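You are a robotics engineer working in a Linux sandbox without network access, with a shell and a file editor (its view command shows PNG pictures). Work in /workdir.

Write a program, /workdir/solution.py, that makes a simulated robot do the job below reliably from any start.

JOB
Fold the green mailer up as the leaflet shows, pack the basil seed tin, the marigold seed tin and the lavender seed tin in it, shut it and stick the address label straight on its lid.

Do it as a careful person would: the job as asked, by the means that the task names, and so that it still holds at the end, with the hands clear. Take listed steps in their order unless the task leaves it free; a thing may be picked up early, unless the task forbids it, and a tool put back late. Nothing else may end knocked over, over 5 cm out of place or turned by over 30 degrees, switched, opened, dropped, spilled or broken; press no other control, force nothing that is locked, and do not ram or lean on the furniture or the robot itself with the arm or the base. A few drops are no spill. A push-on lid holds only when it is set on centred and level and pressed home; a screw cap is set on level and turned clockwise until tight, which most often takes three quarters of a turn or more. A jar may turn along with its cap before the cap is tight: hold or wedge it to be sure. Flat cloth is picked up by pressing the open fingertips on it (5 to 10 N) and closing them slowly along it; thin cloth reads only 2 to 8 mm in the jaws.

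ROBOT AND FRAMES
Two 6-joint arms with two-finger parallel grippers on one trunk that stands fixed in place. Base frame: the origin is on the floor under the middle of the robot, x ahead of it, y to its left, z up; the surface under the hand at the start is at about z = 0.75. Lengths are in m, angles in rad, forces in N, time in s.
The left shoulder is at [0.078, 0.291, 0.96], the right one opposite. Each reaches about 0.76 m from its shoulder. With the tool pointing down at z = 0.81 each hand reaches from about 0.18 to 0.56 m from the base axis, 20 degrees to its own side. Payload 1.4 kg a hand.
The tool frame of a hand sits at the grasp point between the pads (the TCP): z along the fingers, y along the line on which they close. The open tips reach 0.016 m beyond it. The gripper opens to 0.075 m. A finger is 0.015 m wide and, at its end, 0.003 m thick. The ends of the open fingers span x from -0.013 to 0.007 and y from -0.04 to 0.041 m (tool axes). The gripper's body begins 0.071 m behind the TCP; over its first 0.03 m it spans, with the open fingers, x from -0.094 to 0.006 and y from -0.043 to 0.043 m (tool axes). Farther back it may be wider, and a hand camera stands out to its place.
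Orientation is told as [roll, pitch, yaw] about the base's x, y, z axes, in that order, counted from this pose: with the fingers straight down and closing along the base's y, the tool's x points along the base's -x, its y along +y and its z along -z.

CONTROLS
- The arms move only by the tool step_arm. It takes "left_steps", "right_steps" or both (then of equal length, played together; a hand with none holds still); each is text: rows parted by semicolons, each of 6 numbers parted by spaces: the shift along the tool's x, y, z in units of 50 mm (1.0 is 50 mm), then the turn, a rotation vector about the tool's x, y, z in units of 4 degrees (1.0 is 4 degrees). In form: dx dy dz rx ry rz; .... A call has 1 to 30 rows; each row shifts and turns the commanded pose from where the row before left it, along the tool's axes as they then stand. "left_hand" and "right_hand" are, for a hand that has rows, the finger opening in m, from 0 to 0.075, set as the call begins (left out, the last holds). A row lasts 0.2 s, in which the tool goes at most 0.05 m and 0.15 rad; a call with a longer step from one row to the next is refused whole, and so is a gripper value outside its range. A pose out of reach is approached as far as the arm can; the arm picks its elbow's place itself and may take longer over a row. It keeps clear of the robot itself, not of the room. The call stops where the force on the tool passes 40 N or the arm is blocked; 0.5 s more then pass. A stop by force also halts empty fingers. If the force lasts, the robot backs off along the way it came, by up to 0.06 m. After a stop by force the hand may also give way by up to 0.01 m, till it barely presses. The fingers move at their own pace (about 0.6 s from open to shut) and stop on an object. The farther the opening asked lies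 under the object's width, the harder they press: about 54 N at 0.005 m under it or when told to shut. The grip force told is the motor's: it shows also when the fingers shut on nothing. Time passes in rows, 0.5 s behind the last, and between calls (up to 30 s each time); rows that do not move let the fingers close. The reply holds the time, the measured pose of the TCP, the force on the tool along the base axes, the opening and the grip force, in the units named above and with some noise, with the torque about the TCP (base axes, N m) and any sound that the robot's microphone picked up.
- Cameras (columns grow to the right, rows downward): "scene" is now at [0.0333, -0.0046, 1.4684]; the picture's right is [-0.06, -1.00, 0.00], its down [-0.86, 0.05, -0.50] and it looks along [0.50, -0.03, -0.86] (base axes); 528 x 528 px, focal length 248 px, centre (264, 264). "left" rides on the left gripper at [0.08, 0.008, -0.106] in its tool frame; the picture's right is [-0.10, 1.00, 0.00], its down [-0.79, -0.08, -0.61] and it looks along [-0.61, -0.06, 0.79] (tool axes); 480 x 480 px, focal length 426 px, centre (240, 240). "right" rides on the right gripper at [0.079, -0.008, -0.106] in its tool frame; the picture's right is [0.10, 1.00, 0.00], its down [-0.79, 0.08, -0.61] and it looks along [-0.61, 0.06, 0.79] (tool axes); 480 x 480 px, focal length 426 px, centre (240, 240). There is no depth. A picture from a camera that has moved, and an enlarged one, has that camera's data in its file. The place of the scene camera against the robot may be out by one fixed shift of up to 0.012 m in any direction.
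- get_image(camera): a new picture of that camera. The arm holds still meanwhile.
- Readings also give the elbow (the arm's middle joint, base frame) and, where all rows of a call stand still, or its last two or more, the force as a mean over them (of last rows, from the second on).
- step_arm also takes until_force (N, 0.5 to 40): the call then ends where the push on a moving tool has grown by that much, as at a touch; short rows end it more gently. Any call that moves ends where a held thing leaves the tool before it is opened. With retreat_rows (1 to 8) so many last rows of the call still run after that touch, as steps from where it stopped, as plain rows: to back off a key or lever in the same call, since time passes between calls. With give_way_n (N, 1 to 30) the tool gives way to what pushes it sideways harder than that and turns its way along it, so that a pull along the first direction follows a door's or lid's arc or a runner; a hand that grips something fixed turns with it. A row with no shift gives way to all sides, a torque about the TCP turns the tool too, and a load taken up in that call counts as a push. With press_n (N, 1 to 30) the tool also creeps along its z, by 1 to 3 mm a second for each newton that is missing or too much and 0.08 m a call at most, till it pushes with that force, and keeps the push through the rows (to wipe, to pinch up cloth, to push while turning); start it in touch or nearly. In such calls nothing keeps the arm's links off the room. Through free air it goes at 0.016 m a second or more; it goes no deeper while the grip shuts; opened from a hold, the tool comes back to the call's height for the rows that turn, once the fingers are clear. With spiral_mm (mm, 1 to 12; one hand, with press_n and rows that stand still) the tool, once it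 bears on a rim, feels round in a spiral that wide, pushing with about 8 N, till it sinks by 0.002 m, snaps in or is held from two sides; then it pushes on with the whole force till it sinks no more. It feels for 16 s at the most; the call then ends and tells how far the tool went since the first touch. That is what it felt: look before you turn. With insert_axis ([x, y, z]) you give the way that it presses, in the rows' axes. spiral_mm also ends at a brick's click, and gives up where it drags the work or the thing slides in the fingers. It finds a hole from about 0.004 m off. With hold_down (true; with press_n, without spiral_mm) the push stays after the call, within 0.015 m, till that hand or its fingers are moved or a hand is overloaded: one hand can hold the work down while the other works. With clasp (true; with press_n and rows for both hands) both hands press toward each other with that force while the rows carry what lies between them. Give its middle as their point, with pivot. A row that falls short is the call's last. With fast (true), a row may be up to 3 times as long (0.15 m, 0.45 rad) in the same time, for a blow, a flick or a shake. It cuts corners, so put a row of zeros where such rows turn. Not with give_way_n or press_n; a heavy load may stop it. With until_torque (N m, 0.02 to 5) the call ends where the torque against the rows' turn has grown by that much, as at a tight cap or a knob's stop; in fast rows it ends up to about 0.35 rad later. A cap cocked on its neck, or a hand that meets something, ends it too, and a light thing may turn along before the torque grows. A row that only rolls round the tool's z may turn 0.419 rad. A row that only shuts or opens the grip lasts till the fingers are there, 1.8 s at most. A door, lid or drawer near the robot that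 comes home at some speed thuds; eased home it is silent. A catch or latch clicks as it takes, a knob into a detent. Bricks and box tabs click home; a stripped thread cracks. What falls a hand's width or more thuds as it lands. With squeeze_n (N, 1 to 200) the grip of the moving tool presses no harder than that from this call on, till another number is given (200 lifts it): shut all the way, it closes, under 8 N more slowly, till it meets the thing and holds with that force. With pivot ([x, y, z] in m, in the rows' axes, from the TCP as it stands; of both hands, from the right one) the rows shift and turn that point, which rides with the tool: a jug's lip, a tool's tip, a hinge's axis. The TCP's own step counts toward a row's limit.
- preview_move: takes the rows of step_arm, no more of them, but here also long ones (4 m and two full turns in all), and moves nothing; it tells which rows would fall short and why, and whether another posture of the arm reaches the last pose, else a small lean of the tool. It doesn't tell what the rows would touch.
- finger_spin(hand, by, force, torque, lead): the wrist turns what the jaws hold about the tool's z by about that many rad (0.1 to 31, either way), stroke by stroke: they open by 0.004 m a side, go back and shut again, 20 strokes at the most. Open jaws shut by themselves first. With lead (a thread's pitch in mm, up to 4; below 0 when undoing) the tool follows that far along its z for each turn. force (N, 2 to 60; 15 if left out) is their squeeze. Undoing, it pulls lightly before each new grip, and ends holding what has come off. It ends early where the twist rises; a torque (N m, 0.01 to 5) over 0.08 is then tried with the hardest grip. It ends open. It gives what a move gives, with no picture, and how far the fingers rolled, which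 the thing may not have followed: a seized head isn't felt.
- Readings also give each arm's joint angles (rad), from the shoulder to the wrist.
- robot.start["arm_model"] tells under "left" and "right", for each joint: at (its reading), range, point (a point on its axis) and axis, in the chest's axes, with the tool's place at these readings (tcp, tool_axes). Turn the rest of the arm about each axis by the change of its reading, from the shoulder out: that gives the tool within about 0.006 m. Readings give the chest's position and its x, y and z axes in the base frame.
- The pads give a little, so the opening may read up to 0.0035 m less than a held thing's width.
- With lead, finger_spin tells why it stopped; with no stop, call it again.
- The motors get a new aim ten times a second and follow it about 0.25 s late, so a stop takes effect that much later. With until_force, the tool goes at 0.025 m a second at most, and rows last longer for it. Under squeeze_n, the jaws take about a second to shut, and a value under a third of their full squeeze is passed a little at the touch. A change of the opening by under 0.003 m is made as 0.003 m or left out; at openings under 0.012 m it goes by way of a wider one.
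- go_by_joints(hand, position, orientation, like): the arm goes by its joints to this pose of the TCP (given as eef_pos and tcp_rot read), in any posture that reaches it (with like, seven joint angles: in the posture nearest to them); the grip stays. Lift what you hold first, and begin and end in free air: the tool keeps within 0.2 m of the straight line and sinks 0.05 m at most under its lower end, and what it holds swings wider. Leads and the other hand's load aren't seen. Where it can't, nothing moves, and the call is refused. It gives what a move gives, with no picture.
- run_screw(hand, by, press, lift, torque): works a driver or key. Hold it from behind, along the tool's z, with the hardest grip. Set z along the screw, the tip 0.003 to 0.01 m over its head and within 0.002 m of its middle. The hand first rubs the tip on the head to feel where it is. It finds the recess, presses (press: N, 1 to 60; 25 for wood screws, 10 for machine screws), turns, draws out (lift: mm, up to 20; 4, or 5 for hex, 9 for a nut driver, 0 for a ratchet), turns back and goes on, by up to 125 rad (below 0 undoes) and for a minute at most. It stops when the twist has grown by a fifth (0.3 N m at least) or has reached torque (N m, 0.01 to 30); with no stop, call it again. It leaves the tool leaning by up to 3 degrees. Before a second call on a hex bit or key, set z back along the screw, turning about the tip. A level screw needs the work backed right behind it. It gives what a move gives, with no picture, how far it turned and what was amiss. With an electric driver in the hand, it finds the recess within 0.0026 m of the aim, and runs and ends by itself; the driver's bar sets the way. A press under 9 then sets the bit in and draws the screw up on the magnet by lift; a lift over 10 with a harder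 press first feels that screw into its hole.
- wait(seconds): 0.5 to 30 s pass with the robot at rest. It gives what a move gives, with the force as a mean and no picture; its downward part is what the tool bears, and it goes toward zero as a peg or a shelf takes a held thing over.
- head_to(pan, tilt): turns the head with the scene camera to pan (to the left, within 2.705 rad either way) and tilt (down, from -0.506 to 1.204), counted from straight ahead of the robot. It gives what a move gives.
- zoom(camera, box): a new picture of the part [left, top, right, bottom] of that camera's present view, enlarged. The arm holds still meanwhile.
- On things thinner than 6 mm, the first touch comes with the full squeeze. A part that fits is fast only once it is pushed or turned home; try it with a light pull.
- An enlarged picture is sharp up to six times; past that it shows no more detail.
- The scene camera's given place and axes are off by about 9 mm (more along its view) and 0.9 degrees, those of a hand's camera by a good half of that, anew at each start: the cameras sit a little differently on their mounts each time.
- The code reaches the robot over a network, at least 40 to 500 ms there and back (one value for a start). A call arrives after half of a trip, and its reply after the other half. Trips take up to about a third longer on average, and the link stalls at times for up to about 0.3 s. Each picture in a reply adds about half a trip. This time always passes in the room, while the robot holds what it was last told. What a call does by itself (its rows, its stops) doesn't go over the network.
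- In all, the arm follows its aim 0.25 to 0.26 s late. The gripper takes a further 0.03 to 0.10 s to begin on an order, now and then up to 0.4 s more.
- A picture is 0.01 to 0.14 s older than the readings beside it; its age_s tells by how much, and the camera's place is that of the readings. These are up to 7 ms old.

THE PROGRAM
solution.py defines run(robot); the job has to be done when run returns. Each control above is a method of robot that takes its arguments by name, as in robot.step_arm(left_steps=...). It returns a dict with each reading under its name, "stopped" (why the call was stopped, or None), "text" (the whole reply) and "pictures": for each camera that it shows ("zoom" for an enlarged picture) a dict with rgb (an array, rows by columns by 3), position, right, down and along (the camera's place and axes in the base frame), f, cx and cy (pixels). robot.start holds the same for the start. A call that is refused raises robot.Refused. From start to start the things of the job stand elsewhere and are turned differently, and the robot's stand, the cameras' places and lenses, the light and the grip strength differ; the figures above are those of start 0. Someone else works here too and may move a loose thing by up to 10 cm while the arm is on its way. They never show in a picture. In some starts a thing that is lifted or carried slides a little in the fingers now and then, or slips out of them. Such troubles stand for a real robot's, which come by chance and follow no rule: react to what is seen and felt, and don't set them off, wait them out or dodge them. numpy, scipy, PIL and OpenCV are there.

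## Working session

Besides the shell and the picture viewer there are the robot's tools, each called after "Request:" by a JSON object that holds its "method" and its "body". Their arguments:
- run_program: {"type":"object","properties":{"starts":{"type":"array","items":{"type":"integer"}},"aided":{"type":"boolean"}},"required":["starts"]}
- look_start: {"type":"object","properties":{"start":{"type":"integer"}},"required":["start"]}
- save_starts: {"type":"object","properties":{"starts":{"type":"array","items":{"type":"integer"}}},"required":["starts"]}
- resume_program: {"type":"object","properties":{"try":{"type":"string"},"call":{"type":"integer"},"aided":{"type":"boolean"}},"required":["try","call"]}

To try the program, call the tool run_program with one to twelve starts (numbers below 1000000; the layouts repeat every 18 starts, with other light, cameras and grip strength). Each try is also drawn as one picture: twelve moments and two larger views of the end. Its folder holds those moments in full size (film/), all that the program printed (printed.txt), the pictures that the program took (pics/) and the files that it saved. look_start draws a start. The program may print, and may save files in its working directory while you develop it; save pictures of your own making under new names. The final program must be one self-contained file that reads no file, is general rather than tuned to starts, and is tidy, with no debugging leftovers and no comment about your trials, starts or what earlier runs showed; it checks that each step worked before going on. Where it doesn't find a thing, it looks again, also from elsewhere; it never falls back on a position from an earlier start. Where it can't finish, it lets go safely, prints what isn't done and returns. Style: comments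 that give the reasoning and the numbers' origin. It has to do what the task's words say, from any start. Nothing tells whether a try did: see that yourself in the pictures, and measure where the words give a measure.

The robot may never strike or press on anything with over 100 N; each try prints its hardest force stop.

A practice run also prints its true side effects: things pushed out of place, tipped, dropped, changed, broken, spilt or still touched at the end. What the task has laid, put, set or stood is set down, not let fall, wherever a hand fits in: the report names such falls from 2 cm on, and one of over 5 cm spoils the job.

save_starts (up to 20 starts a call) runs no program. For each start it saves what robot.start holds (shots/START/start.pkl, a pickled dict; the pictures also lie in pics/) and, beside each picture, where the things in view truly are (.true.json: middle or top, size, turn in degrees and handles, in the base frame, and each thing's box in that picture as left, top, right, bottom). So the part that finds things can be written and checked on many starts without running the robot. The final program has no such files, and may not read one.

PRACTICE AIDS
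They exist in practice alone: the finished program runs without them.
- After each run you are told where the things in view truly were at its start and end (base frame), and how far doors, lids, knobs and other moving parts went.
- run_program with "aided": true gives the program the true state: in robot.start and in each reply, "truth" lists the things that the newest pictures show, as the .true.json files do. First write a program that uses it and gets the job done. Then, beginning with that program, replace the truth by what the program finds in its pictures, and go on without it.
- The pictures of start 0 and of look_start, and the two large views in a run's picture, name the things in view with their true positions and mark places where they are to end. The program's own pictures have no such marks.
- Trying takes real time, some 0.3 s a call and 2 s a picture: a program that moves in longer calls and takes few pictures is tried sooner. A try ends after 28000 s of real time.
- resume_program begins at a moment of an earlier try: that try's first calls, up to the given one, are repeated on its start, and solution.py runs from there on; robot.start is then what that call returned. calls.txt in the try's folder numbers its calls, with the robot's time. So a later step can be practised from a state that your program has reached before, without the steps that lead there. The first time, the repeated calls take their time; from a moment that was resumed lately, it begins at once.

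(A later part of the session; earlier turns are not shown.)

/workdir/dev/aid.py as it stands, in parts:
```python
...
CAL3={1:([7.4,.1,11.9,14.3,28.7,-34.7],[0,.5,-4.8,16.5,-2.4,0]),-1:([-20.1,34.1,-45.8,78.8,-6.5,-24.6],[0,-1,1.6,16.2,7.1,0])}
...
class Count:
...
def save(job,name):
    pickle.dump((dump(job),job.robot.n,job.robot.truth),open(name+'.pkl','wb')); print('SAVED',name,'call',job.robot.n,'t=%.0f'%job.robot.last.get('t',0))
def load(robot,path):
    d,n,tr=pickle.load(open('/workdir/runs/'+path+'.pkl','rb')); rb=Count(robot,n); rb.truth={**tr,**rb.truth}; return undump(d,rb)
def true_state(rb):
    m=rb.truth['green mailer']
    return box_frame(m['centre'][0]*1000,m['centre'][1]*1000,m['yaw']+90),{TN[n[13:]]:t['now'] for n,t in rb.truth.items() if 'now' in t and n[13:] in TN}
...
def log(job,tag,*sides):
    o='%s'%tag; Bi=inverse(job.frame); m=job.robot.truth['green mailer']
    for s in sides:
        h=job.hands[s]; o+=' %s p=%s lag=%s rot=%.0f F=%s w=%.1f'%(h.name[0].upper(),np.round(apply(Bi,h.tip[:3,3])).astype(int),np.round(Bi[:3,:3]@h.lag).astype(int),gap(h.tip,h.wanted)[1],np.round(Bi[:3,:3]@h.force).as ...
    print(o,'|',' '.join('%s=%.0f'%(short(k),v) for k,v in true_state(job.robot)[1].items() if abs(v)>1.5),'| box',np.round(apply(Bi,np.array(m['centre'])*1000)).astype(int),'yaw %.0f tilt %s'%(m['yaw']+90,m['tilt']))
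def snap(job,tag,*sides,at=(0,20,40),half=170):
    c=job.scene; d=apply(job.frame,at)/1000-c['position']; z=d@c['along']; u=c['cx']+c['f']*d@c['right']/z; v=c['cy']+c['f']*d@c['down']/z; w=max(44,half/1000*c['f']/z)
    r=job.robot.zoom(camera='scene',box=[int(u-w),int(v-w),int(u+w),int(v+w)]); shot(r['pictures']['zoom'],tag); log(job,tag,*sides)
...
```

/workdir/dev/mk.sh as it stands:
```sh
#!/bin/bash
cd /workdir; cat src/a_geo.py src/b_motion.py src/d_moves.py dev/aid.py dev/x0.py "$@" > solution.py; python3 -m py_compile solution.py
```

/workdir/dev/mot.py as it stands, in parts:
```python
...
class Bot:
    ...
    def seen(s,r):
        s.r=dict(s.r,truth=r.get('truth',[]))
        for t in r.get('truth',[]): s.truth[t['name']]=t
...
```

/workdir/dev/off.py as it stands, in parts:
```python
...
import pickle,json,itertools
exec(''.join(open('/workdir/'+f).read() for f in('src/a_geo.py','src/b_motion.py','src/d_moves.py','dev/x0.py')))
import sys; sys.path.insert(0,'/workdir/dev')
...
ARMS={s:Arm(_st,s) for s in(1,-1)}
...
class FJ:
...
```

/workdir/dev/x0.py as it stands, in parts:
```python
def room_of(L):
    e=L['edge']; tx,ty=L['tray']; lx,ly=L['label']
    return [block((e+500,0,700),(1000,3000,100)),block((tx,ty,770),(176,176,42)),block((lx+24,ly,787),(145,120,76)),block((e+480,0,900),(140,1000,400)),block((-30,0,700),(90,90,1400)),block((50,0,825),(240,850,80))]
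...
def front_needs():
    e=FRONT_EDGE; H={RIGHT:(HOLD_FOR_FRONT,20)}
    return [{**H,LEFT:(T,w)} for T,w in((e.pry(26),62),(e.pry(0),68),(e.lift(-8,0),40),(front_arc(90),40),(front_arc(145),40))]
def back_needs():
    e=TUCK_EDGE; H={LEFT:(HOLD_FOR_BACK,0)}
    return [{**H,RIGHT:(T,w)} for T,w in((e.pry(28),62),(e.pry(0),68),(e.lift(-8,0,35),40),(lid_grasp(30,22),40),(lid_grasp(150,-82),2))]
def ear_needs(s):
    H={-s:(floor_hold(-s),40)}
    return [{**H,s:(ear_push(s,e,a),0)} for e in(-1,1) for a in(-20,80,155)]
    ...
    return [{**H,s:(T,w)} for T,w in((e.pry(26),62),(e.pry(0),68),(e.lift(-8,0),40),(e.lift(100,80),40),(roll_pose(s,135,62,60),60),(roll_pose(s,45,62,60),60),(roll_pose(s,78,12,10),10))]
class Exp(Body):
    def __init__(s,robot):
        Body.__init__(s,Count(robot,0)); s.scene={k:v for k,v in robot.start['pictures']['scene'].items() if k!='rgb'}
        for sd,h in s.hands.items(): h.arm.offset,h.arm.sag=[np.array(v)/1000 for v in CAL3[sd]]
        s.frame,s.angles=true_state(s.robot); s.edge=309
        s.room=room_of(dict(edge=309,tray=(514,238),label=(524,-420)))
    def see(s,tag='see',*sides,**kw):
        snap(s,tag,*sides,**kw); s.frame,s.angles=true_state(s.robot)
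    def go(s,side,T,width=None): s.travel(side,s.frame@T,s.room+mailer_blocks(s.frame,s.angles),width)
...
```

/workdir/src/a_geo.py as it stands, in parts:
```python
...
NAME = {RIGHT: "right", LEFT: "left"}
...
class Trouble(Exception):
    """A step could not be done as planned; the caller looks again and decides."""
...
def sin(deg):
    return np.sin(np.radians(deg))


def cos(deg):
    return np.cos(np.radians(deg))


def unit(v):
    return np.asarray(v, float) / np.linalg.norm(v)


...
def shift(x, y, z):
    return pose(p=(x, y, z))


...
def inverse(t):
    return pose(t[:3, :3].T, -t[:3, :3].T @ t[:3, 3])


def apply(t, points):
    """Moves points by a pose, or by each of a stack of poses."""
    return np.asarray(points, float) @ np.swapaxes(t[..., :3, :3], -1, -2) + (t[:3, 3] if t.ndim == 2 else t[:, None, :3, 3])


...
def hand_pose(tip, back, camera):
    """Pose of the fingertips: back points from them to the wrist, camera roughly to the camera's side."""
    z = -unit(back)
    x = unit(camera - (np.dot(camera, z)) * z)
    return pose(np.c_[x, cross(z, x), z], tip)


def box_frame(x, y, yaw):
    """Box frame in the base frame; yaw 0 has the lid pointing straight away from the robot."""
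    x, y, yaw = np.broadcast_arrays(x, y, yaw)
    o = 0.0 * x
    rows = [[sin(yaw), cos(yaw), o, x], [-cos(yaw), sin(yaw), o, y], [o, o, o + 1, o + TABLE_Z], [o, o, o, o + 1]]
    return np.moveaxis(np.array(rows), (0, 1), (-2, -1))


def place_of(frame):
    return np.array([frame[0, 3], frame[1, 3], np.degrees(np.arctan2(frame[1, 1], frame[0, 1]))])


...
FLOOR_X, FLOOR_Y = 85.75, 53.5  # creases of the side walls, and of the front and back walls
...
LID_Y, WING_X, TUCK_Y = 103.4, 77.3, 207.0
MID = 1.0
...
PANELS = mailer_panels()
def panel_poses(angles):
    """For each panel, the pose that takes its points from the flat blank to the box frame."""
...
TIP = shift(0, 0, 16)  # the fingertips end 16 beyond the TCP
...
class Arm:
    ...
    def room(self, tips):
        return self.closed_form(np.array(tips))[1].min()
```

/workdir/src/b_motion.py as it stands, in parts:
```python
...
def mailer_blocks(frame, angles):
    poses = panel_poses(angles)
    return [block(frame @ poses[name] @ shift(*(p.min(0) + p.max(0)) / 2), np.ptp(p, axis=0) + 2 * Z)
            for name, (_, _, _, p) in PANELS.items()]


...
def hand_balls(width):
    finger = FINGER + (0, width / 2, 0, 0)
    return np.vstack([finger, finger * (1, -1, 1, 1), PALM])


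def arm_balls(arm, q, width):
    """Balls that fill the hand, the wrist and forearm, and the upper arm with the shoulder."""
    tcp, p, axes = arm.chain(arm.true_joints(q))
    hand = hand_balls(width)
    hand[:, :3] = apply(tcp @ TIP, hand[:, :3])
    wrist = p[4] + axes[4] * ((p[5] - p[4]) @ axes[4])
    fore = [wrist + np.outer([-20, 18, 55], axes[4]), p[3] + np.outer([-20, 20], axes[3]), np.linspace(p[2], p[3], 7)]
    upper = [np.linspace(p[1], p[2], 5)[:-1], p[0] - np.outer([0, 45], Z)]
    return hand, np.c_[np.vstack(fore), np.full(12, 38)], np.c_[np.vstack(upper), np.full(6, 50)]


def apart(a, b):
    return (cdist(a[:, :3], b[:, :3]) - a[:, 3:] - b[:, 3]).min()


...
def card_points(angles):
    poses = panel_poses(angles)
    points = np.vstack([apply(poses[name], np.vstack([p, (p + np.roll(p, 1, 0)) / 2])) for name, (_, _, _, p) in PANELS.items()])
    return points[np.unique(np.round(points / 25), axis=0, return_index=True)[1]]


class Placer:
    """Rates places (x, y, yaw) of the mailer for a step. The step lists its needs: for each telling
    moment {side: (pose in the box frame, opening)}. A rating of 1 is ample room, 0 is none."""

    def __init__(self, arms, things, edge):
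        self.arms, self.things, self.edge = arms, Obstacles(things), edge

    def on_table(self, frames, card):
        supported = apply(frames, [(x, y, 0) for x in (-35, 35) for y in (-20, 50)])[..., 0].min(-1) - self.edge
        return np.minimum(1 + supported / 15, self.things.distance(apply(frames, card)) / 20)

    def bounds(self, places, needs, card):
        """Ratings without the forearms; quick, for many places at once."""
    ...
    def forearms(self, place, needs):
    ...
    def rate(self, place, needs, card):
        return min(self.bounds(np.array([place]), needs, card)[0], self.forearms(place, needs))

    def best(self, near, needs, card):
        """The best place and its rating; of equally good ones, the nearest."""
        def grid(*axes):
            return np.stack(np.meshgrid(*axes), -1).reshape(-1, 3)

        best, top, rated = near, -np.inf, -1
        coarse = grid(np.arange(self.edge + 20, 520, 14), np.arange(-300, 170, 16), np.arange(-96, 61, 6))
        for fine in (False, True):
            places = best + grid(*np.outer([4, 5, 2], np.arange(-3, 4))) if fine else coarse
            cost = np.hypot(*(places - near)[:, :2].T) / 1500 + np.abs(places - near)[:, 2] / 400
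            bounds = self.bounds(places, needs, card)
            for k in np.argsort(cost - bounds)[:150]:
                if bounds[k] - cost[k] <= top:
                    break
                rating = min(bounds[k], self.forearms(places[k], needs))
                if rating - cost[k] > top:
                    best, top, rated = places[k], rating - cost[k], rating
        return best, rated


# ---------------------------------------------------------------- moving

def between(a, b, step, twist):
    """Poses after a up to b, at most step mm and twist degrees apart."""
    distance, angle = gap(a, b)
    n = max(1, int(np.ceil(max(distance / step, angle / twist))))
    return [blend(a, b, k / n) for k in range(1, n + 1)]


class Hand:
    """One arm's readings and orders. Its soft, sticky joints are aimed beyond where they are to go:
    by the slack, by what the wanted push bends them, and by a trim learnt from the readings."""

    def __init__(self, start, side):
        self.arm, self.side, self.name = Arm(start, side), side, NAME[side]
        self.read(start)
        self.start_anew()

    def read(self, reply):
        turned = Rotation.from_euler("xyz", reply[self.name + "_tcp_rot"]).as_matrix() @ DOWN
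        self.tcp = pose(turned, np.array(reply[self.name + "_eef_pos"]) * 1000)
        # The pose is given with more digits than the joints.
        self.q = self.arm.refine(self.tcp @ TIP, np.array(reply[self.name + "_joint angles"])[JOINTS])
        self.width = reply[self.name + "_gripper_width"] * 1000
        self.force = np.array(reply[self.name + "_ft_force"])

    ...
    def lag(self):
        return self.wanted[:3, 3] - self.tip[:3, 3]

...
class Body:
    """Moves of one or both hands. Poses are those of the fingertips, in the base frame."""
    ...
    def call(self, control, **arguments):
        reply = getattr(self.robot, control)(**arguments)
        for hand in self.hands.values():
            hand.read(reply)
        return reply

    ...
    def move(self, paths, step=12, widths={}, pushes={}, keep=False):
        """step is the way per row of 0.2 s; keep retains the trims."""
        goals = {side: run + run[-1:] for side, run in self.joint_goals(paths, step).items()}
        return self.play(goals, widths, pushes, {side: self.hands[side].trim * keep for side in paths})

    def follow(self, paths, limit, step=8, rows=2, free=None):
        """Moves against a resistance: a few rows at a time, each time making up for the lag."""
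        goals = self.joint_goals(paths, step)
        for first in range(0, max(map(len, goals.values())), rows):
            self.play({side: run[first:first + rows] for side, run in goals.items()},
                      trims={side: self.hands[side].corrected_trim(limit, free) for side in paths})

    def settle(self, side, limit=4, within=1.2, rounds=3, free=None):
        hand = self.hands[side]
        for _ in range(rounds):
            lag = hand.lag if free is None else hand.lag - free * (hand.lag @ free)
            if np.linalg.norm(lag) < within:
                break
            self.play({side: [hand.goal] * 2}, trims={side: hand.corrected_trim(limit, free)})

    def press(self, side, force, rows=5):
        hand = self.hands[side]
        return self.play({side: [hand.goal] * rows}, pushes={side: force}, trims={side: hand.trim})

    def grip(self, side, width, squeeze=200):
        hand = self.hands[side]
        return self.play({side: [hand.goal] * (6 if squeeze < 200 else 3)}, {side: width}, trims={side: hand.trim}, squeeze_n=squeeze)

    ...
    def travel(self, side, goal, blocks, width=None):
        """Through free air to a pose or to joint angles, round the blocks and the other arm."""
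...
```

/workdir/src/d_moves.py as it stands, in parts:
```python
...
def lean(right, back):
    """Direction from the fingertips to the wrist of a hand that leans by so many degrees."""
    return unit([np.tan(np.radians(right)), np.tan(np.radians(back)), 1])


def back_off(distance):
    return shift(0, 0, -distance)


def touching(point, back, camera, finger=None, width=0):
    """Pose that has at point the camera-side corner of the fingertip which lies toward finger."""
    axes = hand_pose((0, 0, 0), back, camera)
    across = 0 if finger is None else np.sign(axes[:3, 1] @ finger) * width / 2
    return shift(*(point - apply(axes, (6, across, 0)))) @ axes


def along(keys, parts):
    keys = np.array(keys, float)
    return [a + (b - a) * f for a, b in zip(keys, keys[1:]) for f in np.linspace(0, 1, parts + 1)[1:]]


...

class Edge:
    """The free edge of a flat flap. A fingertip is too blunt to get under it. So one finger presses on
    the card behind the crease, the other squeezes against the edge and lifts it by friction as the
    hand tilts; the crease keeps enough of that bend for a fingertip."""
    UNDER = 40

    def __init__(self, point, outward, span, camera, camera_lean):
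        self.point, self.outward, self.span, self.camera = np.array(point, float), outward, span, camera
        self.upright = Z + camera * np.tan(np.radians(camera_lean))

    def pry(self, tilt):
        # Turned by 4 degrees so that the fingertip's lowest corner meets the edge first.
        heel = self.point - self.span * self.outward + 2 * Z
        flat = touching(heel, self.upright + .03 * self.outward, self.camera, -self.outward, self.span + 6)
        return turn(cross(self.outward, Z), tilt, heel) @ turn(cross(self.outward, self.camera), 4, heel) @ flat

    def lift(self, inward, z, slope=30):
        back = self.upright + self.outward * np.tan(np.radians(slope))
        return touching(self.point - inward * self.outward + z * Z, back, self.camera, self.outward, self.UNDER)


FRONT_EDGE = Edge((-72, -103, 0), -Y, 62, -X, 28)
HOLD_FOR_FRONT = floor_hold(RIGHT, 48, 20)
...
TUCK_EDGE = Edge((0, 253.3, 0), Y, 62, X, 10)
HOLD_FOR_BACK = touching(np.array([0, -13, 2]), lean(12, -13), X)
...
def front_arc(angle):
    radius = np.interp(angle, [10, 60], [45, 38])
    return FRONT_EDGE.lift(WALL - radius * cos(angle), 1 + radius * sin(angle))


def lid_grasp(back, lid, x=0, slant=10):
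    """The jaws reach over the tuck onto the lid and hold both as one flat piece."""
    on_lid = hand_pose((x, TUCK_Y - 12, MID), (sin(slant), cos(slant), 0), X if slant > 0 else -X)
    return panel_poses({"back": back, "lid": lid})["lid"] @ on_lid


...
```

```bash
cd /workdir; python3 - <<'E'
s=open('src/b_motion.py').read()
s=s.replace('''class Placer:
''','''def grid(*axes):
    return np.stack(np.meshgrid(*axes), -1).reshape(-1, len(axes))


class Placer:
''')
s=s.replace('''        def grid(*axes):
            return np.stack(np.meshgrid(*axes), -1).reshape(-1, 3)

''','')
s=s.replace('''        return best, rated

''','''        return best, rated

    def way(self, start, goal, grips, card):
        """Places that lead round the other things toward goal, as far as one of the grips reaches, and that grip."""
        vias = (start + goal) / 2 + grid(*np.outer([25, 25, (goal - start)[2] / 10], np.arange(-4, 5)))
        f = np.linspace(0, 1, 13)[:, None, None]
        ways = np.swapaxes((1 - f) ** 2 * start + 2 * f * (1 - f) * (2 * vias - (start + goal) / 2) + f ** 2 * goal, 0, 1)
        lack = 1 - np.minimum(self.on_table(box_frame(*ways.reshape(-1, 3).T), card), 1).reshape(len(ways), -1)
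        length = np.linalg.norm(np.diff(ways, axis=1) * [1, 1, 2], axis=2).sum(1)
        way = ways[np.argmin((lack ** 2).sum(1) + length / 300)]

        def reach(grip):
            ratings = self.bounds(way, [grip], card[:1])
            for k in range(0, 13, 3):
                ratings[k] = min(ratings[k], self.forearms(way[k], [grip])) if ratings[:k + 1].min() > 0 else 0
            ratings = np.minimum.accumulate(ratings)
            count = (ratings > .2).sum()
            return count, ratings[count - 1]

        (count, _), grip = max(((reach(grip), grip) for grip in grips), key=lambda option: option[0])
        if count < 2:
            raise Trouble("the mailer can't be moved from where it lies")
        return way[:count], grip

''')
open('src/b_motion.py','w').write(s)
s=open('src/d_moves.py').read()
s=s.replace('''class Edge:''','''def drag_grips():
    """Shut fingers of both hands on the flat blank, far enough apart to turn it."""
    spots = [(55, 0), (110, -30), (110, 30), (165, 0), (55, 150)]
    holds = {side: [touching(np.array([side * x, y, 2]), lean(side * out, -back), unit([side, -toward, 0]))
                    for x, y in spots for out, back, toward in ((25, 0, 0), (10, 20, 1))] for side in (RIGHT, LEFT)}
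    return [{RIGHT: (right, 0), LEFT: (left, 0)} for right in holds[RIGHT] for left in holds[LEFT]
            if min(right[0, 3] - left[0, 3], apart(placed(hand_balls(0), right), placed(hand_balls(0), left)) * 4) > 150]


def wall_grips(angle):
    """Pinches on the front wall, beside its thumb notch."""
    wall = panel_poses({"front": angle})["front"]
    return [{side: (wall @ hand_pose((x, -FLOOR_Y - 25, MID), (sin(out), -cos(out), 0), camera * X), 30)}
            for side in (RIGHT, LEFT) for camera in (1, -1) for x in (-35, 35) for out in (-15 * camera, 15 * camera, 35 * camera)]


class Edge:''')
open('src/d_moves.py','w').write(s)
s=open('src/b_motion.py').read()
s=s.replace('''def arm_balls(arm, q, width):''','''def placed(balls, at):
    return np.c_[apply(at, balls[:, :3]), balls[:, 3]]


def arm_balls(arm, q, width):''').replace('''    hand = hand_balls(width)
    hand[:, :3] = apply(tcp @ TIP, hand[:, :3])
''','').replace("    return hand, np.c_[np.vstack(fore)","    return placed(hand_balls(width), tcp @ TIP), np.c_[np.vstack(fore)")
open('src/b_motion.py','w').write(s)
E
cat > /tmp/t2.py <<'E'
exec(open('/workdir/dev/off.py').read())
import time
DG=drag_grips(); print(len(DG))
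def chain(P,p,goal,grips,card):
    o=''
    for r in range(4):
        t=time.time()
        try: w,g=P.way(p,goal,grips,card)
        except Trouble: return o+' STUCK'
        o+=' [n%d %s clr%.2f %s %.1fs]'%(len(w),np.round(w[-1]).astype(int),P.on_table(box_frame(*w[1:].T),card).min(),''.join(NAME[s][0] for s in g),time.time()-t); p=w[-1]
        if len(w)==13: break
    return o
for k in range(18):
    j=FJ(k); P=Placer(ARMS,j.room[1:],j.edge); p0=place_of(j.frame)
    c0=card_points({}); p1,r1=P.best(p0,front_needs(),c0); print(k,np.round(p0),'front %.2f'%r1,chain(P,p0,p1,DG,c0))
    c1=card_points({'front':88}); p2,r2=P.best(p1,back_needs(),c1); print('     back %.2f'%r2,chain(P,p1,p2,wall_grips(88),c1))
    c2=card_points({'front':88,'back':84,'lid':-38}); p3,r3=P.best(p2,ear_needs(1),c2); print('     ears %.2f'%r3,chain(P,p2,p3,wall_grips(88),c2),flush=True)
E
time python3 /tmp/t2.py
```

```text
72
0 [395. -69. -18.] front 1.00  [n13 [392 -70 -18] clr0.89 rl 0.7s]
     back 1.00  [n13 [412  53 -74] clr1.05 r 0.3s]
     ears 1.00  [n13 [440  -7 -36] clr1.36 r 0.4s]
1 [396. -32.  28.] front 1.00  [n13 [387 -44 -14] clr0.96 rl 0.6s]
     back 1.00  [n13 [411  53 -74] clr1.14 r 0.4s]
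     ears 1.00  [n13 [435   3 -34] clr1.18 r 0.4s]
2 [408.  -4. -39.] front 1.00  [n13 [375 -50 -22] clr1.33 rl 0.7s]
     back 1.00  [n13 [385  52 -76] clr1.97 r 0.4s]
     ears 1.00  [n13 [439  -7 -36] clr1.38 r 0.4s]
3 [461. -66.  -3.] front 1.00  [n13 [437 -82  -2] clr0.98 rl 0.7s]
     back 1.00  [n13 [445  -1 -78] clr1.08 r 0.4s]
     ears 1.00  [n13 [437 -55 -34] clr1.09 r 0.4s]
4 [ 336. -229.  -21.] front 0.55  [n13 [ 351 -162  -24] clr0.61 rl 0.5s]
     back 1.00  [n13 [383 -86 -90] clr0.94 r 0.4s]
     ears 0.67  [n13 [ 395 -162  -26] clr0.67 r 0.4s]
5 [ 411. -179.  -30.] front 0.94  [n13 [ 387 -183  -10] clr0.89 rl 0.5s]
     back 1.00  [n13 [403 -81 -88] clr1.14 r 0.4s]
     ears 1.00  [n13 [ 405 -151  -24] clr1.05 r 0.4s]
6 [444. -30.  10.] front 1.00  [n13 [437 -22  10] clr0.85 rl 0.5s]
     back 1.00  [n13 [427  90 -70] clr1.18 r 0.4s]
     ears 1.00  [n13 [427  36 -32] clr1.21 r 0.4s]
7 [462. -82. -29.] front 1.00  [n13 [433 -71 -10] clr0.88 rl 0.6s]
     back 1.00  [n13 [393 -71 -96] clr0.90 r 0.4s]
     ears 1.00  [n13 [411 -71 -28] clr2.38 r 0.4s]
8 [470.  -3.  17.] front 1.00  [n13 [469  -1  16] clr2.07 rl 0.6s]
     back 1.00  [n13 [427  90 -70] clr1.05 r 0.4s]
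     ears 1.00  [n13 [425  35 -32] clr1.00 r 0.4s]
9 [ 296. -103.   18.] front 0.52  [n13 [322 -61 -40] clr0.67 rl 0.4s]
     back 1.00  [n13 [332   5 -86] clr0.97 r 0.4s]
     ears 0.65  [n13 [282 -76  14] clr0.67 r 0.4s]
10 [382.  58. -26.] front 1.00  [n13 [371   3 -24] clr0.97 rl 0.6s]
     back 1.00  [n13 [373  90 -72] clr1.76 r 0.4s]
     ears 1.00  [n13 [419  46 -30] clr1.12 r 0.4s]
11 [358.  45.  18.] front 0.89  [n13 [347  26 -32] clr0.93 rl 0.6s]
     back 1.00  [n13 [373 117 -68] clr1.42 r 0.4s]
     ears 1.00  [n13 [405  78 -26] clr1.15 r 0.4s]
12 [ 434. -145.  -30.] front 1.00  [n13 [ 423 -140   -8] clr1.66 rl 0.6s]
     back 1.00  [n13 [ 393 -140  -96] clr1.19 r 0.3s]
     ears 1.00  [n13 [ 411 -130  -28] clr2.38 r 0.5s]
13 [ 365. -153.  -28.] front 0.58  [n13 [ 351 -141  -26] clr0.61 rl 0.5s]
     back 1.00  [n13 [383 -86 -90] clr1.06 r 0.4s]
     ears 0.97  [n13 [ 405 -140  -26] clr0.97 r 0.4s]
14 [ 353. -132.   10.] front 0.62  [n13 [ 353 -123  -26] clr0.66 rl 0.6s]
     back 1.00  [n13 [385 -43 -86] clr0.93 r 0.3s]
     ears 1.00  [n11 [279 -99  14] clr1.19 r 0.4s] [n13 [275 -60  14] clr1.00 r 0.4s]
15 [ 328. -122.   -5.] front 0.62  [n13 [ 349 -123  -26] clr0.86 rl 0.6s]
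     back 1.00  [n13 [385 -43 -86] clr0.99 r 0.3s]
     ears 1.00  [n11 [279 -99  14] clr1.19 r 0.4s] [n13 [275 -60  14] clr1.00 r 0.4s]
16 [ 442. -103.    5.] front 1.00  [n13 [ 430 -103    4] clr0.89 rl 0.6s]
     back 1.00  [n13 [430 -49 -84] clr0.95 r 0.3s]
     ears 1.00  [n13 [426 -87 -32] clr1.13 r 0.4s]
17 [ 482. -140.  -25.] front 1.00  [n13 [ 419 -124  -10] clr0.99 rl 0.5s]
     back 1.00  [n13 [ 419 -123  -92] clr0.99 r 0.3s]
     ears 1.00  [n13 [ 411 -130  -28] clr1.11 r 0.4s]
real	0m57.120s
user	0m54.231s
sys	0m1.788s
```

```bash
cd /workdir; cp dev/x0.py dev/x0_old.py; cat > src/e_job.py <<'E'


# ---------------------------------------------------------------- the job

class Worker(Body):
    """Moves in the box frame. frame and angles are the mailer as it was last seen."""

    def blocks(self):
        return self.room + mailer_blocks(self.frame, self.angles)

    def go(self, side, goal, width=None):
        self.travel(side, self.frame @ goal, self.blocks(), width)

    def to(self, side, *goals, **options):
        self.move({side: [self.frame @ goal for goal in goals]}, **options)

    def force_to(self, side, goals, limit, **options):
        self.follow({side: [self.frame @ goal for goal in goals]}, limit, **options)

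    def at(self, side):
        return inverse(self.frame) @ self.hands[side].wanted

    def lift_off(self, side, height=70):
        self.press(side, 0 * Z, rows=3)
        self.to(side, shift(0, 0, height) @ self.at(side))

    def park(self, *sides):
        for side in sides:
            self.travel(side, hand_pose((290, -side * 300, 960), lean(-17, 0), -X), self.blocks())

    def set_down(self, side, goal, width, force, above=65):
        """Puts the fingertips on the card and presses."""
        self.go(side, shift(0, 0, above) @ goal, width)
        self.to(side, shift(0, 0, 7) @ goal)
        self.settle(side)
        self.to(side, goal, step=4, keep=True)
        self.press(side, -force * Z)

    def place_for(self, needs):
        """Brings the mailer to where both arms can do the next step."""
        for _ in range(6):
            placer = Placer({side: hand.arm for side, hand in self.hands.items()}, self.room[1:], self.edge)
            card, now = card_points(self.angles), place_of(self.frame)
            goal, rating = placer.best(now, needs, card)
            print('place', now.round(), '%.2f' % placer.rate(now, needs, card), goal.round(), '%.2f' % rating)  #D
            if placer.rate(now, needs, card) > max(.6 * rating, .15):
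                return
            grips = wall_grips(self.angles["front"]) if self.angles["front"] > 60 else drag_grips()
            way, grip = placer.way(now, goal, grips, card)
            (self.carry if len(grip) == 1 else self.drag)(box_frame(*way.T), grip)
            self.look()
        raise Trouble("the mailer could not be brought within reach")

    def slide(self, frames, grip):
        self.follow({side: [frame @ tip for frame in frames[1:]] for side, (tip, _) in grip.items()}, 6, step=12, rows=5, free=Z)
        for side in grip:
            self.settle(side, 6, within=2, free=Z)
        self.frame = frames[-1]
        log(self, 'slid', *grip)  #D

    def drag(self, frames, grip):
        for side, (tip, width) in grip.items():
            self.set_down(side, tip, width, 5, above=40)
        self.slide(frames, grip)
        for side in grip:
            self.lift_off(side, 40)
        self.park(*grip)

    def carry(self, frames, grip):
        (side, (tip, width)), = grip.items()
        self.go(side, tip @ back_off(50), width)
        self.to(side, tip)
        self.settle(side)
        self.grip(side, 0)
        log(self, 'pinched', side)  #D
        # Lifted a little, the blank slides on its far end and nothing digs in.
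        self.slide(frames, {side: (shift(0, 0, 4) @ tip, 0)})
        self.to(side, tip, keep=True)
        self.grip(side, width)
        self.to(side, tip @ back_off(50))
        self.park(side)

    def pry(self, side, edge, tilt=26):
        self.set_down(side, edge.pry(0), edge.span + 6, 22, above=30)
        self.grip(side, 0, squeeze=12)
        log(self, 'squeezed', side)  #D
        self.to(side, *[edge.pry(a) for a in np.linspace(4, tilt, 6)], step=4, keep=True)
        log(self, 'pried', side)  #D
        self.grip(side, 74)
        self.lift_off(side, 25)
        log(self, 'pry rest', side)  #D

    def get_under(self, side, edge, slope=30):
        """Feels for the table beside the pried edge, then slides a fingertip just above it under the edge."""
        self.to(side, edge.lift(-9, 25, slope), widths={side: edge.UNDER})
        self.to(side, edge.lift(-9, 6, slope))
        self.settle(side)
        self.to(side, edge.lift(-9, -2, slope), step=4, keep=True)
        z = float(np.clip(-self.hands[side].lag[2], -1, 6))
        log(self, 'touch z=%.1f' % z, side)  #D
        self.to(side, edge.lift(-9, z, slope), keep=True)
        self.force_to(side, [edge.lift(4, z, slope)], 4, step=4, free=Z)
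        self.settle(side, free=Z)
        log(self, 'under', side)  #D


class Job(Worker):
    def fold_front(self):
        edge = FRONT_EDGE
        poses = (edge.pry(26), 62), (edge.pry(0), 68), (edge.lift(-9, 0), 40), (front_arc(90), 40), (front_arc(145), 40)
        self.place_for([{RIGHT: (HOLD_FOR_FRONT, 20), LEFT: worker} for worker in poses])
        self.set_down(RIGHT, HOLD_FOR_FRONT, 20, 20)
        self.pry(LEFT, edge)
        self.get_under(LEFT, edge)
        self.force_to(LEFT, [front_arc(a) for a in np.linspace(10, 142, 27)], 12)
        self.settle(LEFT, 12)
        snap(self, 'set', LEFT, RIGHT)  #D
        self.call("wait", seconds=10)
        self.to(LEFT, *[front_arc(a) for a in range(130, 69, -10)])
        self.to(LEFT, shift(0, -10, 50) @ self.at(LEFT))
        self.lift_off(RIGHT)
        self.park(LEFT, RIGHT)
        self.look()

    def fold_back(self):
        edge = TUCK_EDGE
        poses = (edge.pry(28), 62), (edge.pry(0), 68), (edge.lift(-9, 0, 35), 40), (lid_grasp(30, 22), 40), (lid_grasp(150, -82), 2)
        self.place_for([{LEFT: (HOLD_FOR_BACK, 0), RIGHT: worker} for worker in poses])
        save(self, 'sb')  #D
        self.set_down(LEFT, HOLD_FOR_BACK, 0, 18)
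        self.pry(RIGHT, edge, 28)
        self.get_under(RIGHT, edge, 35)

        def lifted(back, deep, width=40):
            rim = apply(panel_poses({"back": back, "lid": .72 * back, "tuck": 9})["tuck"], edge.point)
            tip = edge.lift(edge.point[1] - rim[1], rim[2], 35)
            return tip @ shift(0, np.sign(tip[1, 1]) * (40 - width) / 2, deep)

        self.force_to(RIGHT, [lifted(a, 8) for a in (3, 8, 14, 20, 26)], 4, step=12, rows=3)
        snap(self, 'lifted', RIGHT, LEFT, at=(0, 120, 60))  #D
        self.to(RIGHT, lifted(26, 58), step=8)
        self.settle(RIGHT)
        snap(self, 'deep', RIGHT, at=(0, 120, 60))  #D
        self.to(RIGHT, lifted(26, 58, 10), widths={RIGHT: 12}, step=6)
        self.grip(RIGHT, 0)
        snap(self, 'pinched', RIGHT, at=(0, 120, 60))  #D
        back, lid, grasp = lid_in_jaws(inverse(self.frame) @ self.hands[RIGHT].tip)
        print('felt', back, lid, grasp[:3, 3].round(), (inverse(self.frame @ panel_poses(true_state(self.robot)[1])['lid']) @ self.hands[RIGHT].tip).round(2))  #D

        def holding(*keys):
            return [panel_poses({"back": b, "lid": a})["lid"] @ grasp for b, a in along(keys, 4)]

        keys = [(back, lid), (55, 0), (90, -30), (120, -57), (148, -80)]
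        for k in range(4):  #D
            self.force_to(RIGHT, holding(*keys[k:k + 2]), 12, step=10); snap(self, 'b%d' % keys[k + 1][0], RIGHT, LEFT)  #D
        self.settle(RIGHT, 12)
        log(self, 'set', RIGHT, LEFT)  #D
        self.call("wait", seconds=10)
        self.to(RIGHT, *holding(keys[-1], (86, -38)))
        log(self, 'back', RIGHT)  #D
        self.grip(RIGHT, 40)
        self.to(RIGHT, self.at(RIGHT) @ back_off(75))
        self.angles.update(back=86, lid=-38)
        self.lift_off(LEFT)
        self.park(RIGHT, LEFT)
        self.look()
E
cat >> src/d_moves.py <<'E'


def lid_in_jaws(tip):
    """Angles of back wall and lid when the lid lies between the jaws at tip, and tip relative to the lid."""
    outward = unit([tip[2, 1], -tip[1, 1]])
    outward *= np.sign(outward @ -tip[1:3, 2])
    p, wall = tip[1:3, 3] - (FLOOR_Y, MID), LID_Y - FLOOR_Y
    hinge = p - outward * (p @ outward - np.sqrt(max(0, wall ** 2 - p @ p + (p @ outward) ** 2)))
    back = np.degrees(np.arctan2(hinge[1], hinge[0]))
    lid = np.degrees(np.arctan2(outward[1], outward[0])) - back
    return back, lid, inverse(panel_poses({"back": back, "lid": lid})["lid"]) @ tip
E
python3 - <<'E'
s=open('/workdir/dev/x0.py').read()
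a=s.index('class Exp(Body)')
s=s[:a]+'''class Exp(Job):
    def __init__(s,robot):
        Body.__init__(s,Count(robot,0)); s.scene={k:v for k,v in robot.start['pictures']['scene'].items() if k!='rgb'}
        for sd,h in s.hands.items(): h.arm.offset,h.arm.sag=[np.array(v)/1000 for v in CAL3[sd]]
        s.frame,s.angles=true_state(s.robot); s.edge=309
        s.room=room_of(dict(edge=309,tray=(514,238),label=(524,-420)))
    def look(s,tag='look',*sides,**kw):
        snap(s,tag,*sides,half=230,at=(0,50,40)); s.frame,s.angles=true_state(s.robot); s.angles={**{k:0 for k in PANELS},**s.angles}
'''
open('/workdir/dev/x0.py','w').write(s)
for f in('dev/mk.sh',):
    s=open('/workdir/'+f).read().replace('src/d_moves.py','src/d_moves.py src/e_job.py'); open('/workdir/'+f,'w').write(s)
s=open('/workdir/dev/off.py').read().replace("'src/d_moves.py',","'src/d_moves.py','src/e_job.py',"); open('/workdir/dev/off.py','w').write(s)
E
cat > dev/y1.py <<'E'
def run(robot):
    j=load(robot,'041_start3/s1'); j.park(RIGHT); j.look()
    j.fold_back(); save(j,'s2')
E
dev/mk.sh dev/y1.py
```

```text
(no output)
```

Request:
{"method": "resume_program", "body": {"try": "041_start3", "call": 65, "aided": true}}

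```text
start 3: the program ran to its end; ended at 247 s after 86 calls; force stops 0; side effects: none; picture: runs/042_start3/film.png
truly, at the start (base frame, m): green mailer middle [0.461, -0.066, 0.751], turned -93.0 degrees; basil seed tin middle [0.474, 0.274, 0.782], turned -87.0 degrees; green mailer inside top [0.465, -0.066, 0.752], turned -93.0 degrees; marigold seed tin middle [0.478, 0.198, 0.782], turned -87.0 degrees; lavender seed tin middle [0.55, 0.278, 0.782], turned -87.0 degrees; address label middle [0.524, -0.42, 0.825], turned -90.0 degrees; label feeder middle [0.56, -0.42, 0.787], turned -90.0 degrees; green mailer right inner wall middle [0.453, -0.231, 0.751], turned to 0.0 degrees (shut 90.0, open 0.0); green mailer right front ear middle [0.379, -0.168, 0.751], turned to -0.0 degrees (shut 90.0, open 0.0); green mailer right wall top middle [0.454, -0.204, 0.751], turned to 0.0 degrees (shut 90.0, open 0.0); seed tin tray middle [0.514, 0.238, 0.765], turned -87.0 degrees; green mailer right outer wall middle [0.455, -0.177, 0.751], turned to -0.0 degrees (shut 90.0, open 0.0); tomato seed tin middle [0.554, 0.202, 0.782], turned -87.0 degrees; green mailer right back ear middle [0.532, -0.176, 0.751], turned to 0.0 degrees (shut 90.0, open 0.0)
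truly, at the end (base frame, m): green mailer middle [0.456, 0.0, 0.751], turned -169.0 degrees; basil seed tin middle [0.474, 0.274, 0.782], turned -87.0 degrees; green mailer inside top [0.457, -0.004, 0.752], turned -169.0 degrees; marigold seed tin middle [0.478, 0.198, 0.782], turned -87.0 degrees; lavender seed tin middle [0.55, 0.278, 0.782], turned -87.0 degrees; address label middle [0.524, -0.42, 0.825], turned -90.0 degrees; green mailer right lid wing middle [0.381, -0.122, 0.836], turned to 0.9 degrees (shut 90.0, open 0.0); green mailer tuck flap middle [0.485, -0.156, 0.885], turned to 3.7 degrees (shut 90.0, open 0.0); seed tin tray middle [0.514, 0.238, 0.765], turned -87.0 degrees; green mailer lid middle [0.475, -0.103, 0.834], turned to -34.6 degrees (shut 90.0, open 0.0); green mailer right back ear middle [0.362, -0.078, 0.774], turned to -1.1 degrees (shut 90.0, open 0.0); green mailer right front ear middle [0.341, 0.038, 0.774], turned to -11.1 degrees (shut 90.0, open 0.0); tomato seed tin middle [0.554, 0.202, 0.782], turned -87.0 degrees; green mailer front wall middle [0.446, 0.054, 0.776], turned to 87.1 degrees (shut 90.0, open 0.0); green mailer right inner wall middle [0.294, -0.031, 0.751], turned to 0.0 degrees (shut 90.0, open 0.0); green mailer right wall top middle [0.32, -0.026, 0.751], turned to 0.1 degrees (shut 90.0, open 0.0)
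truly, parts that move: green mailer right inner wall turns from 90 (shut) to 0 (open) degrees: 0 at the start, 0 to 0 on the way, 0 at the end; green mailer right front ear turns from 90 (shut) to 0 (open) degrees: -0 at the start, -25.1 to -0 on the way, -11.1 at the end; green mailer right wall top turns from 90 (shut) to 0 (open) degrees: 0 at the start, 0 to 0.1 on the way, 0.1 at the end; green mailer right outer wall turns from 90 (shut) to 0 (open) degrees: -0 at the start, -0 to 0.7 on the way, 0 at the end; green mailer right back ear turns from 90 (shut) to 0 (open) degrees: 0 at the start, -1.1 to 0.9 on the way, -1.1 at the end; green mailer left front ear turns from 90 (shut) to 0 (open) degrees: -0 at the start, -25.1 to -0 on the way, -11.1 at the end; green mailer left inner wall turns from 90 (shut) to 0 (open) degrees: 0 at the start, 0 to 0 on the way, -0 at the end; green mailer left wall top turns from 90 (shut) to 0 (open) degrees: 0 at the start, 0 to 0 on the way, -0 at the end
ot=1 F=[-1 -1 25] w=53.6 | Rfe=-11 Lfe=-11 front=87 | box [0 0 1] yaw -79 tilt 0
pried R p=[ -3 221  10] lag=[-1  1  8] rot=2 F=[ 0  2 23] w=50.4 | Rfe=-11 Lfe=-11 front=87 tuck=32 | box [0 0 1] yaw -79 tilt 0
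pry rest R p=[ -1 226  42] lag=[-3 -4  1] rot=2 F=[-1 -1 -1] w=74.5 | Rfe=-11 Lfe=-11 front=87 tuck=11 | box [0 0 1] yaw -79 tilt 0
touch z=2.3 R p=[ -6 247  12] lag=[ 1 -1 -2] rot=1 F=[-1 -1  1] w=40.3 | Rfe=-11 Lfe=-11 front=87 tuck=11 | box [0 0 1] yaw -79 tilt 0
under R p=[ -5 234  14] lag=[-1 -1  1] rot=0 F=[ 0  0 -1] w=40.3 | Rfe=-11 Lfe=-11 front=87 tuck=12 | box [0 0 1] yaw -79 tilt 0
lifted R p=[ -5 182 133] lag=[-3 -3  5] rot=1 F=[ 1  2 -1] w=40.3 L p=[  1 -17  -2] lag=[-7  3  5] rot=2 F=[ 0  1 22] w=0.0 | Rfe=-11 Lfe=-11 front=87 back=26 lid=14 tuck=18 | box [0 0 1] yaw -79 tilt 0
deep R p=[-14 154  98] lag=[ 0 -3  0] rot=0 F=[ 3 -1 -1] w=40.3 | Rfe=-11 Lfe=-11 front=87 back=31 lid=11 tuck=14 | box [ 0 -1  1] yaw -79 tilt 0
pinched R p=[-15 160  91] lag=[ 1  4 -2] rot=1 F=[2 0 1] w=1.4 | Rfe=-11 Lfe=-11 front=87 back=23 lid=29 tuck=4 | box [ 0 -1  1] yaw -79 tilt 0
felt 13.096451073850607 40.709158988567744 [-15. 201.   1.] [[  0.99   0.01  -0.15 -14.7 ]
 [ -0.15  -0.04  -0.99 196.17]
 [ -0.01   1.    -0.04  -1.88]
 [  0.     0.     0.     1.  ]]
b55 R p=[-14 142 113] lag=[-1 -4  9] rot=1 F=[-2  1 -4] w=1.4 L p=[  1 -17  -2] lag=[-7  3  5] rot=2 F=[ 0  2 23] w=0.0 | Rfe=-11 Lfe=-11 front=87 back=42 lid=14 | box [0 0 1] yaw -79 tilt 0
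b90 R p=[-13 111 133] lag=[-1 -9  3] rot=2 F=[-1  3 -3] w=1.4 L p=[  2 -16  -2] lag=[-7  3  5] rot=2 F=[-1  1 22] w=0.0 | Rfe=-11 Lfe=-11 front=87 back=69 lid=-5 | box [0 0 1] yaw -79 tilt 0
b120 R p=[-13  78 136] lag=[-2 -6 -5] rot=1 F=[ 3  5 -3] w=1.4 L p=[  2 -16  -2] lag=[-7  3  5] rot=2 F=[ 0  1 22] w=0.0 | Rfe=-11 Lfe=-11 front=87 back=101 lid=-35 tuck=-3 | box [0 0 1] yaw -79 tilt 0
b148 R p=[-13  46 123] lag=[-2  1 -5] rot=1 F=[3 5 0] w=1.4 L p=[  2 -16  -2] lag=[-7  3  5] rot=2 F=[-1  1 21] w=0.0 | Rfe=-11 Lfe=-11 front=87 back=137 lid=-68 tuck=-3 | box [0 0 1] yaw -79 tilt 0
set R p=[-12  48 121] lag=[-2  0 -3] rot=0 F=[5 2 4] w=1.4 L p=[  2 -16  -2] lag=[-7  3  5] rot=2 F=[ 0  1 23] w=0.0 | Rfe=-11 Lfe=-11 front=87 back=138 lid=-69 | box [0 0 1] yaw -79 tilt 0
back R p=[-13 126 120] lag=[-1 -4  4] rot=1 F=[ 2 -1  0] w=1.4 | Rfe=-11 Lfe=-11 front=87 back=79 lid=-30 | box [0 0 1] yaw -79 tilt 0
look | Rfe=-11 Lfe=-11 front=87 back=76 lid=-35 tuck=4 | box [0 0 1] yaw -79 tilt 0
SAVED s2 call 151 t=246
```

View /workdir/runs/042_start3/m0.png

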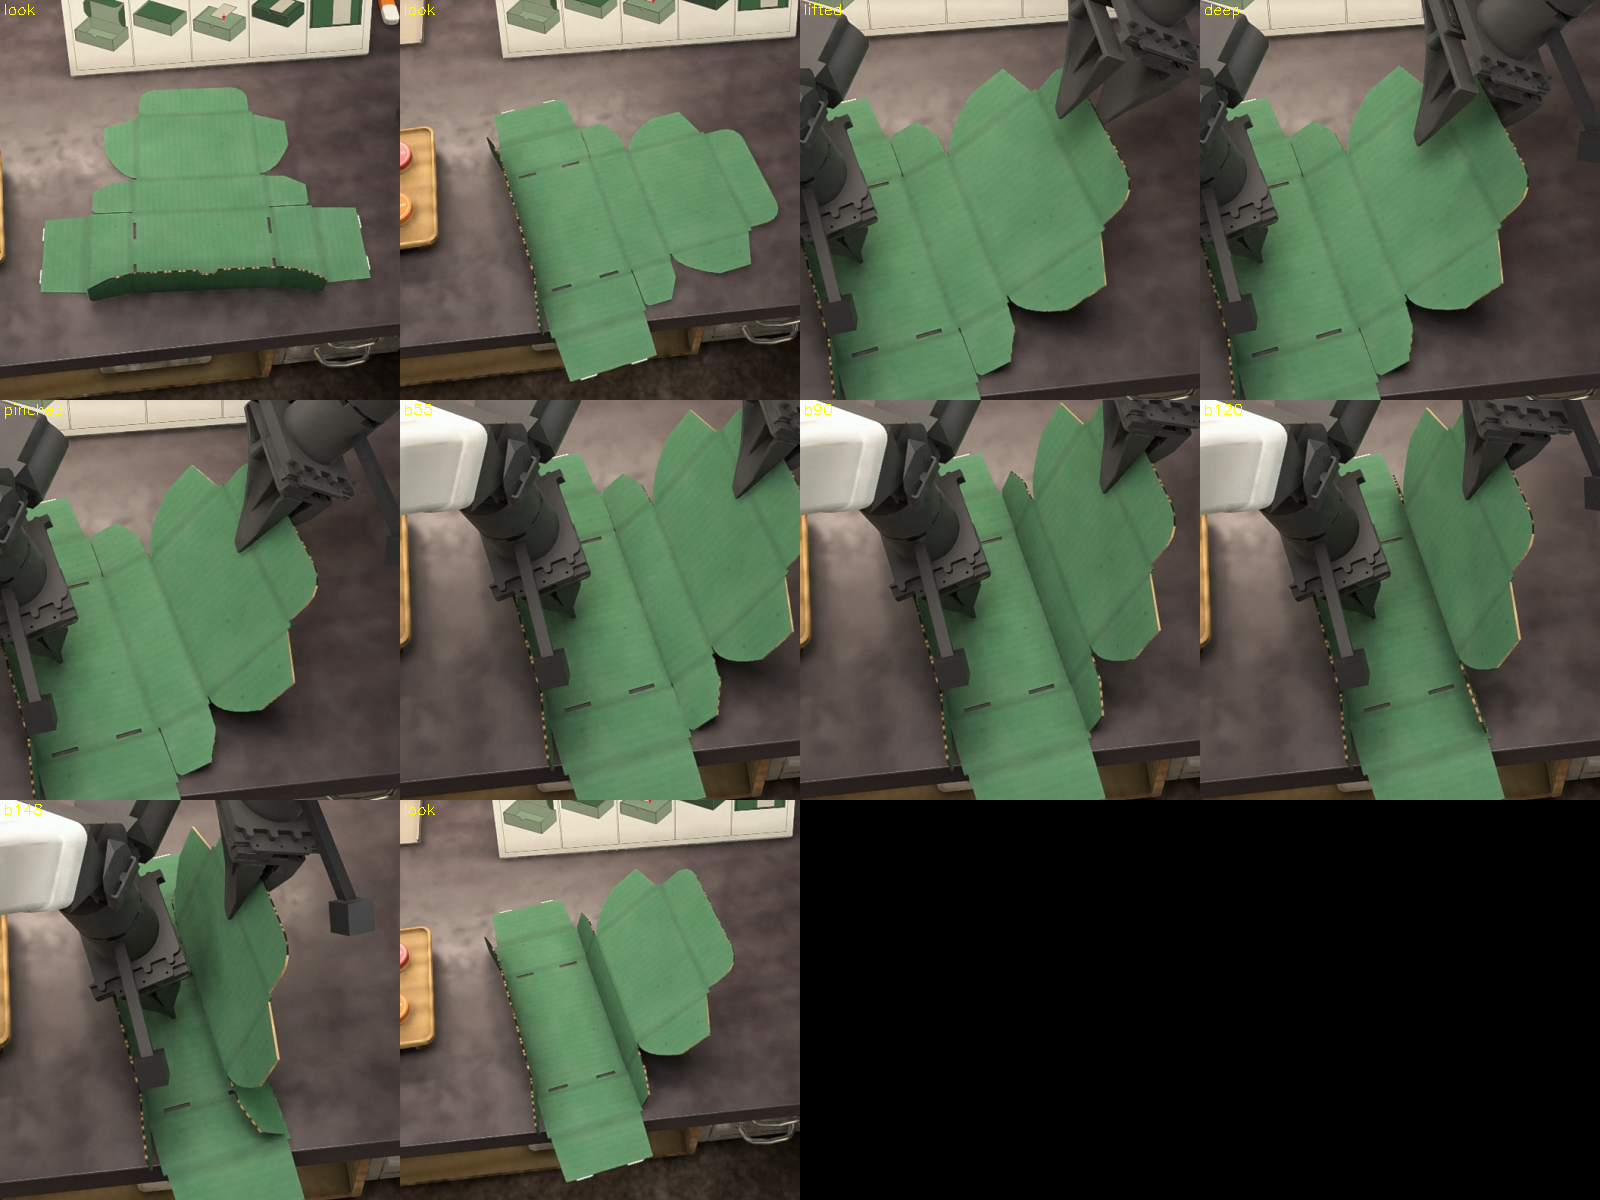

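```bash
cd /workdir; head -14 runs/042_start3/printed.txt | cut -c1-220
```

```text
look | Rfe=-11 Lfe=-11 front=88 | box [0 0 1] yaw -4 tilt 0
place [440. -79.  -4.] -1.20 [455   4 -78] 1.00
pinched R p=[-36 -56  25] lag=[1 2 1] rot=1 F=[0 0 2] w=1.4 | Rfe=-11 Lfe=-11 front=88 | box [0 1 1] yaw -4 tilt 0
slid R p=[-35 -53  32] lag=[ 0 -1 -2] rot=0 F=[3 3 1] w=1.4 | Rfe=-11 Lfe=-11 front=87 | box [-3  3  4] yaw -78 tilt 2
look | Rfe=-11 Lfe=-11 front=87 | box [0 4 1] yaw -79 tilt 0
place [456.   0. -79.] 0.96 [455   4 -78] 1.00
SAVED sb call 83 t=137
squeezed R p=[  1 230  -4] lag=[-4 -4  6] rot=1 F=[-1 -1 25] w=53.6 | Rfe=-11 Lfe=-11 front=87 | box [0 0 1] yaw -79 tilt 0
pried R p=[ -3 221  10] lag=[-1  1  8] rot=2 F=[ 0  2 23] w=50.4 | Rfe=-11 Lfe=-11 front=87 tuck=32 | box [0 0 1] yaw -79 tilt 0
pry rest R p=[ -1 226  42] lag=[-3 -4  1] rot=2 F=[-1 -1 -1] w=74.5 | Rfe=-11 Lfe=-11 front=87 tuck=11 | box [0 0 1] yaw -79 tilt 0
touch z=2.3 R p=[ -6 247  12] lag=[ 1 -1 -2] rot=1 F=[-1 -1  1] w=40.3 | Rfe=-11 Lfe=-11 front=87 tuck=11 | box [0 0 1] yaw -79 tilt 0
under R p=[ -5 234  14] lag=[-1 -1  1] rot=0 F=[ 0  0 -1] w=40.3 | Rfe=-11 Lfe=-11 front=87 tuck=12 | box [0 0 1] yaw -79 tilt 0
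lifted R p=[ -5 182 133] lag=[-3 -3  5] rot=1 F=[ 1  2 -1] w=40.3 L p=[  1 -17  -2] lag=[-7  3  5] rot=2 F=[ 0  1 22] w=0.0 | Rfe=-11 Lfe=-11 front=87 back=26 lid=14 tuck=18 | box [0 0 1] yaw -79 tilt 0
deep R p=[-14 154  98] lag=[ 0 -3  0] rot=0 F=[ 3 -1 -1] w=40.3 | Rfe=-11 Lfe=-11 front=87 back=31 lid=11 tuck=14 | box [ 0 -1  1] yaw -79 tilt 0
```

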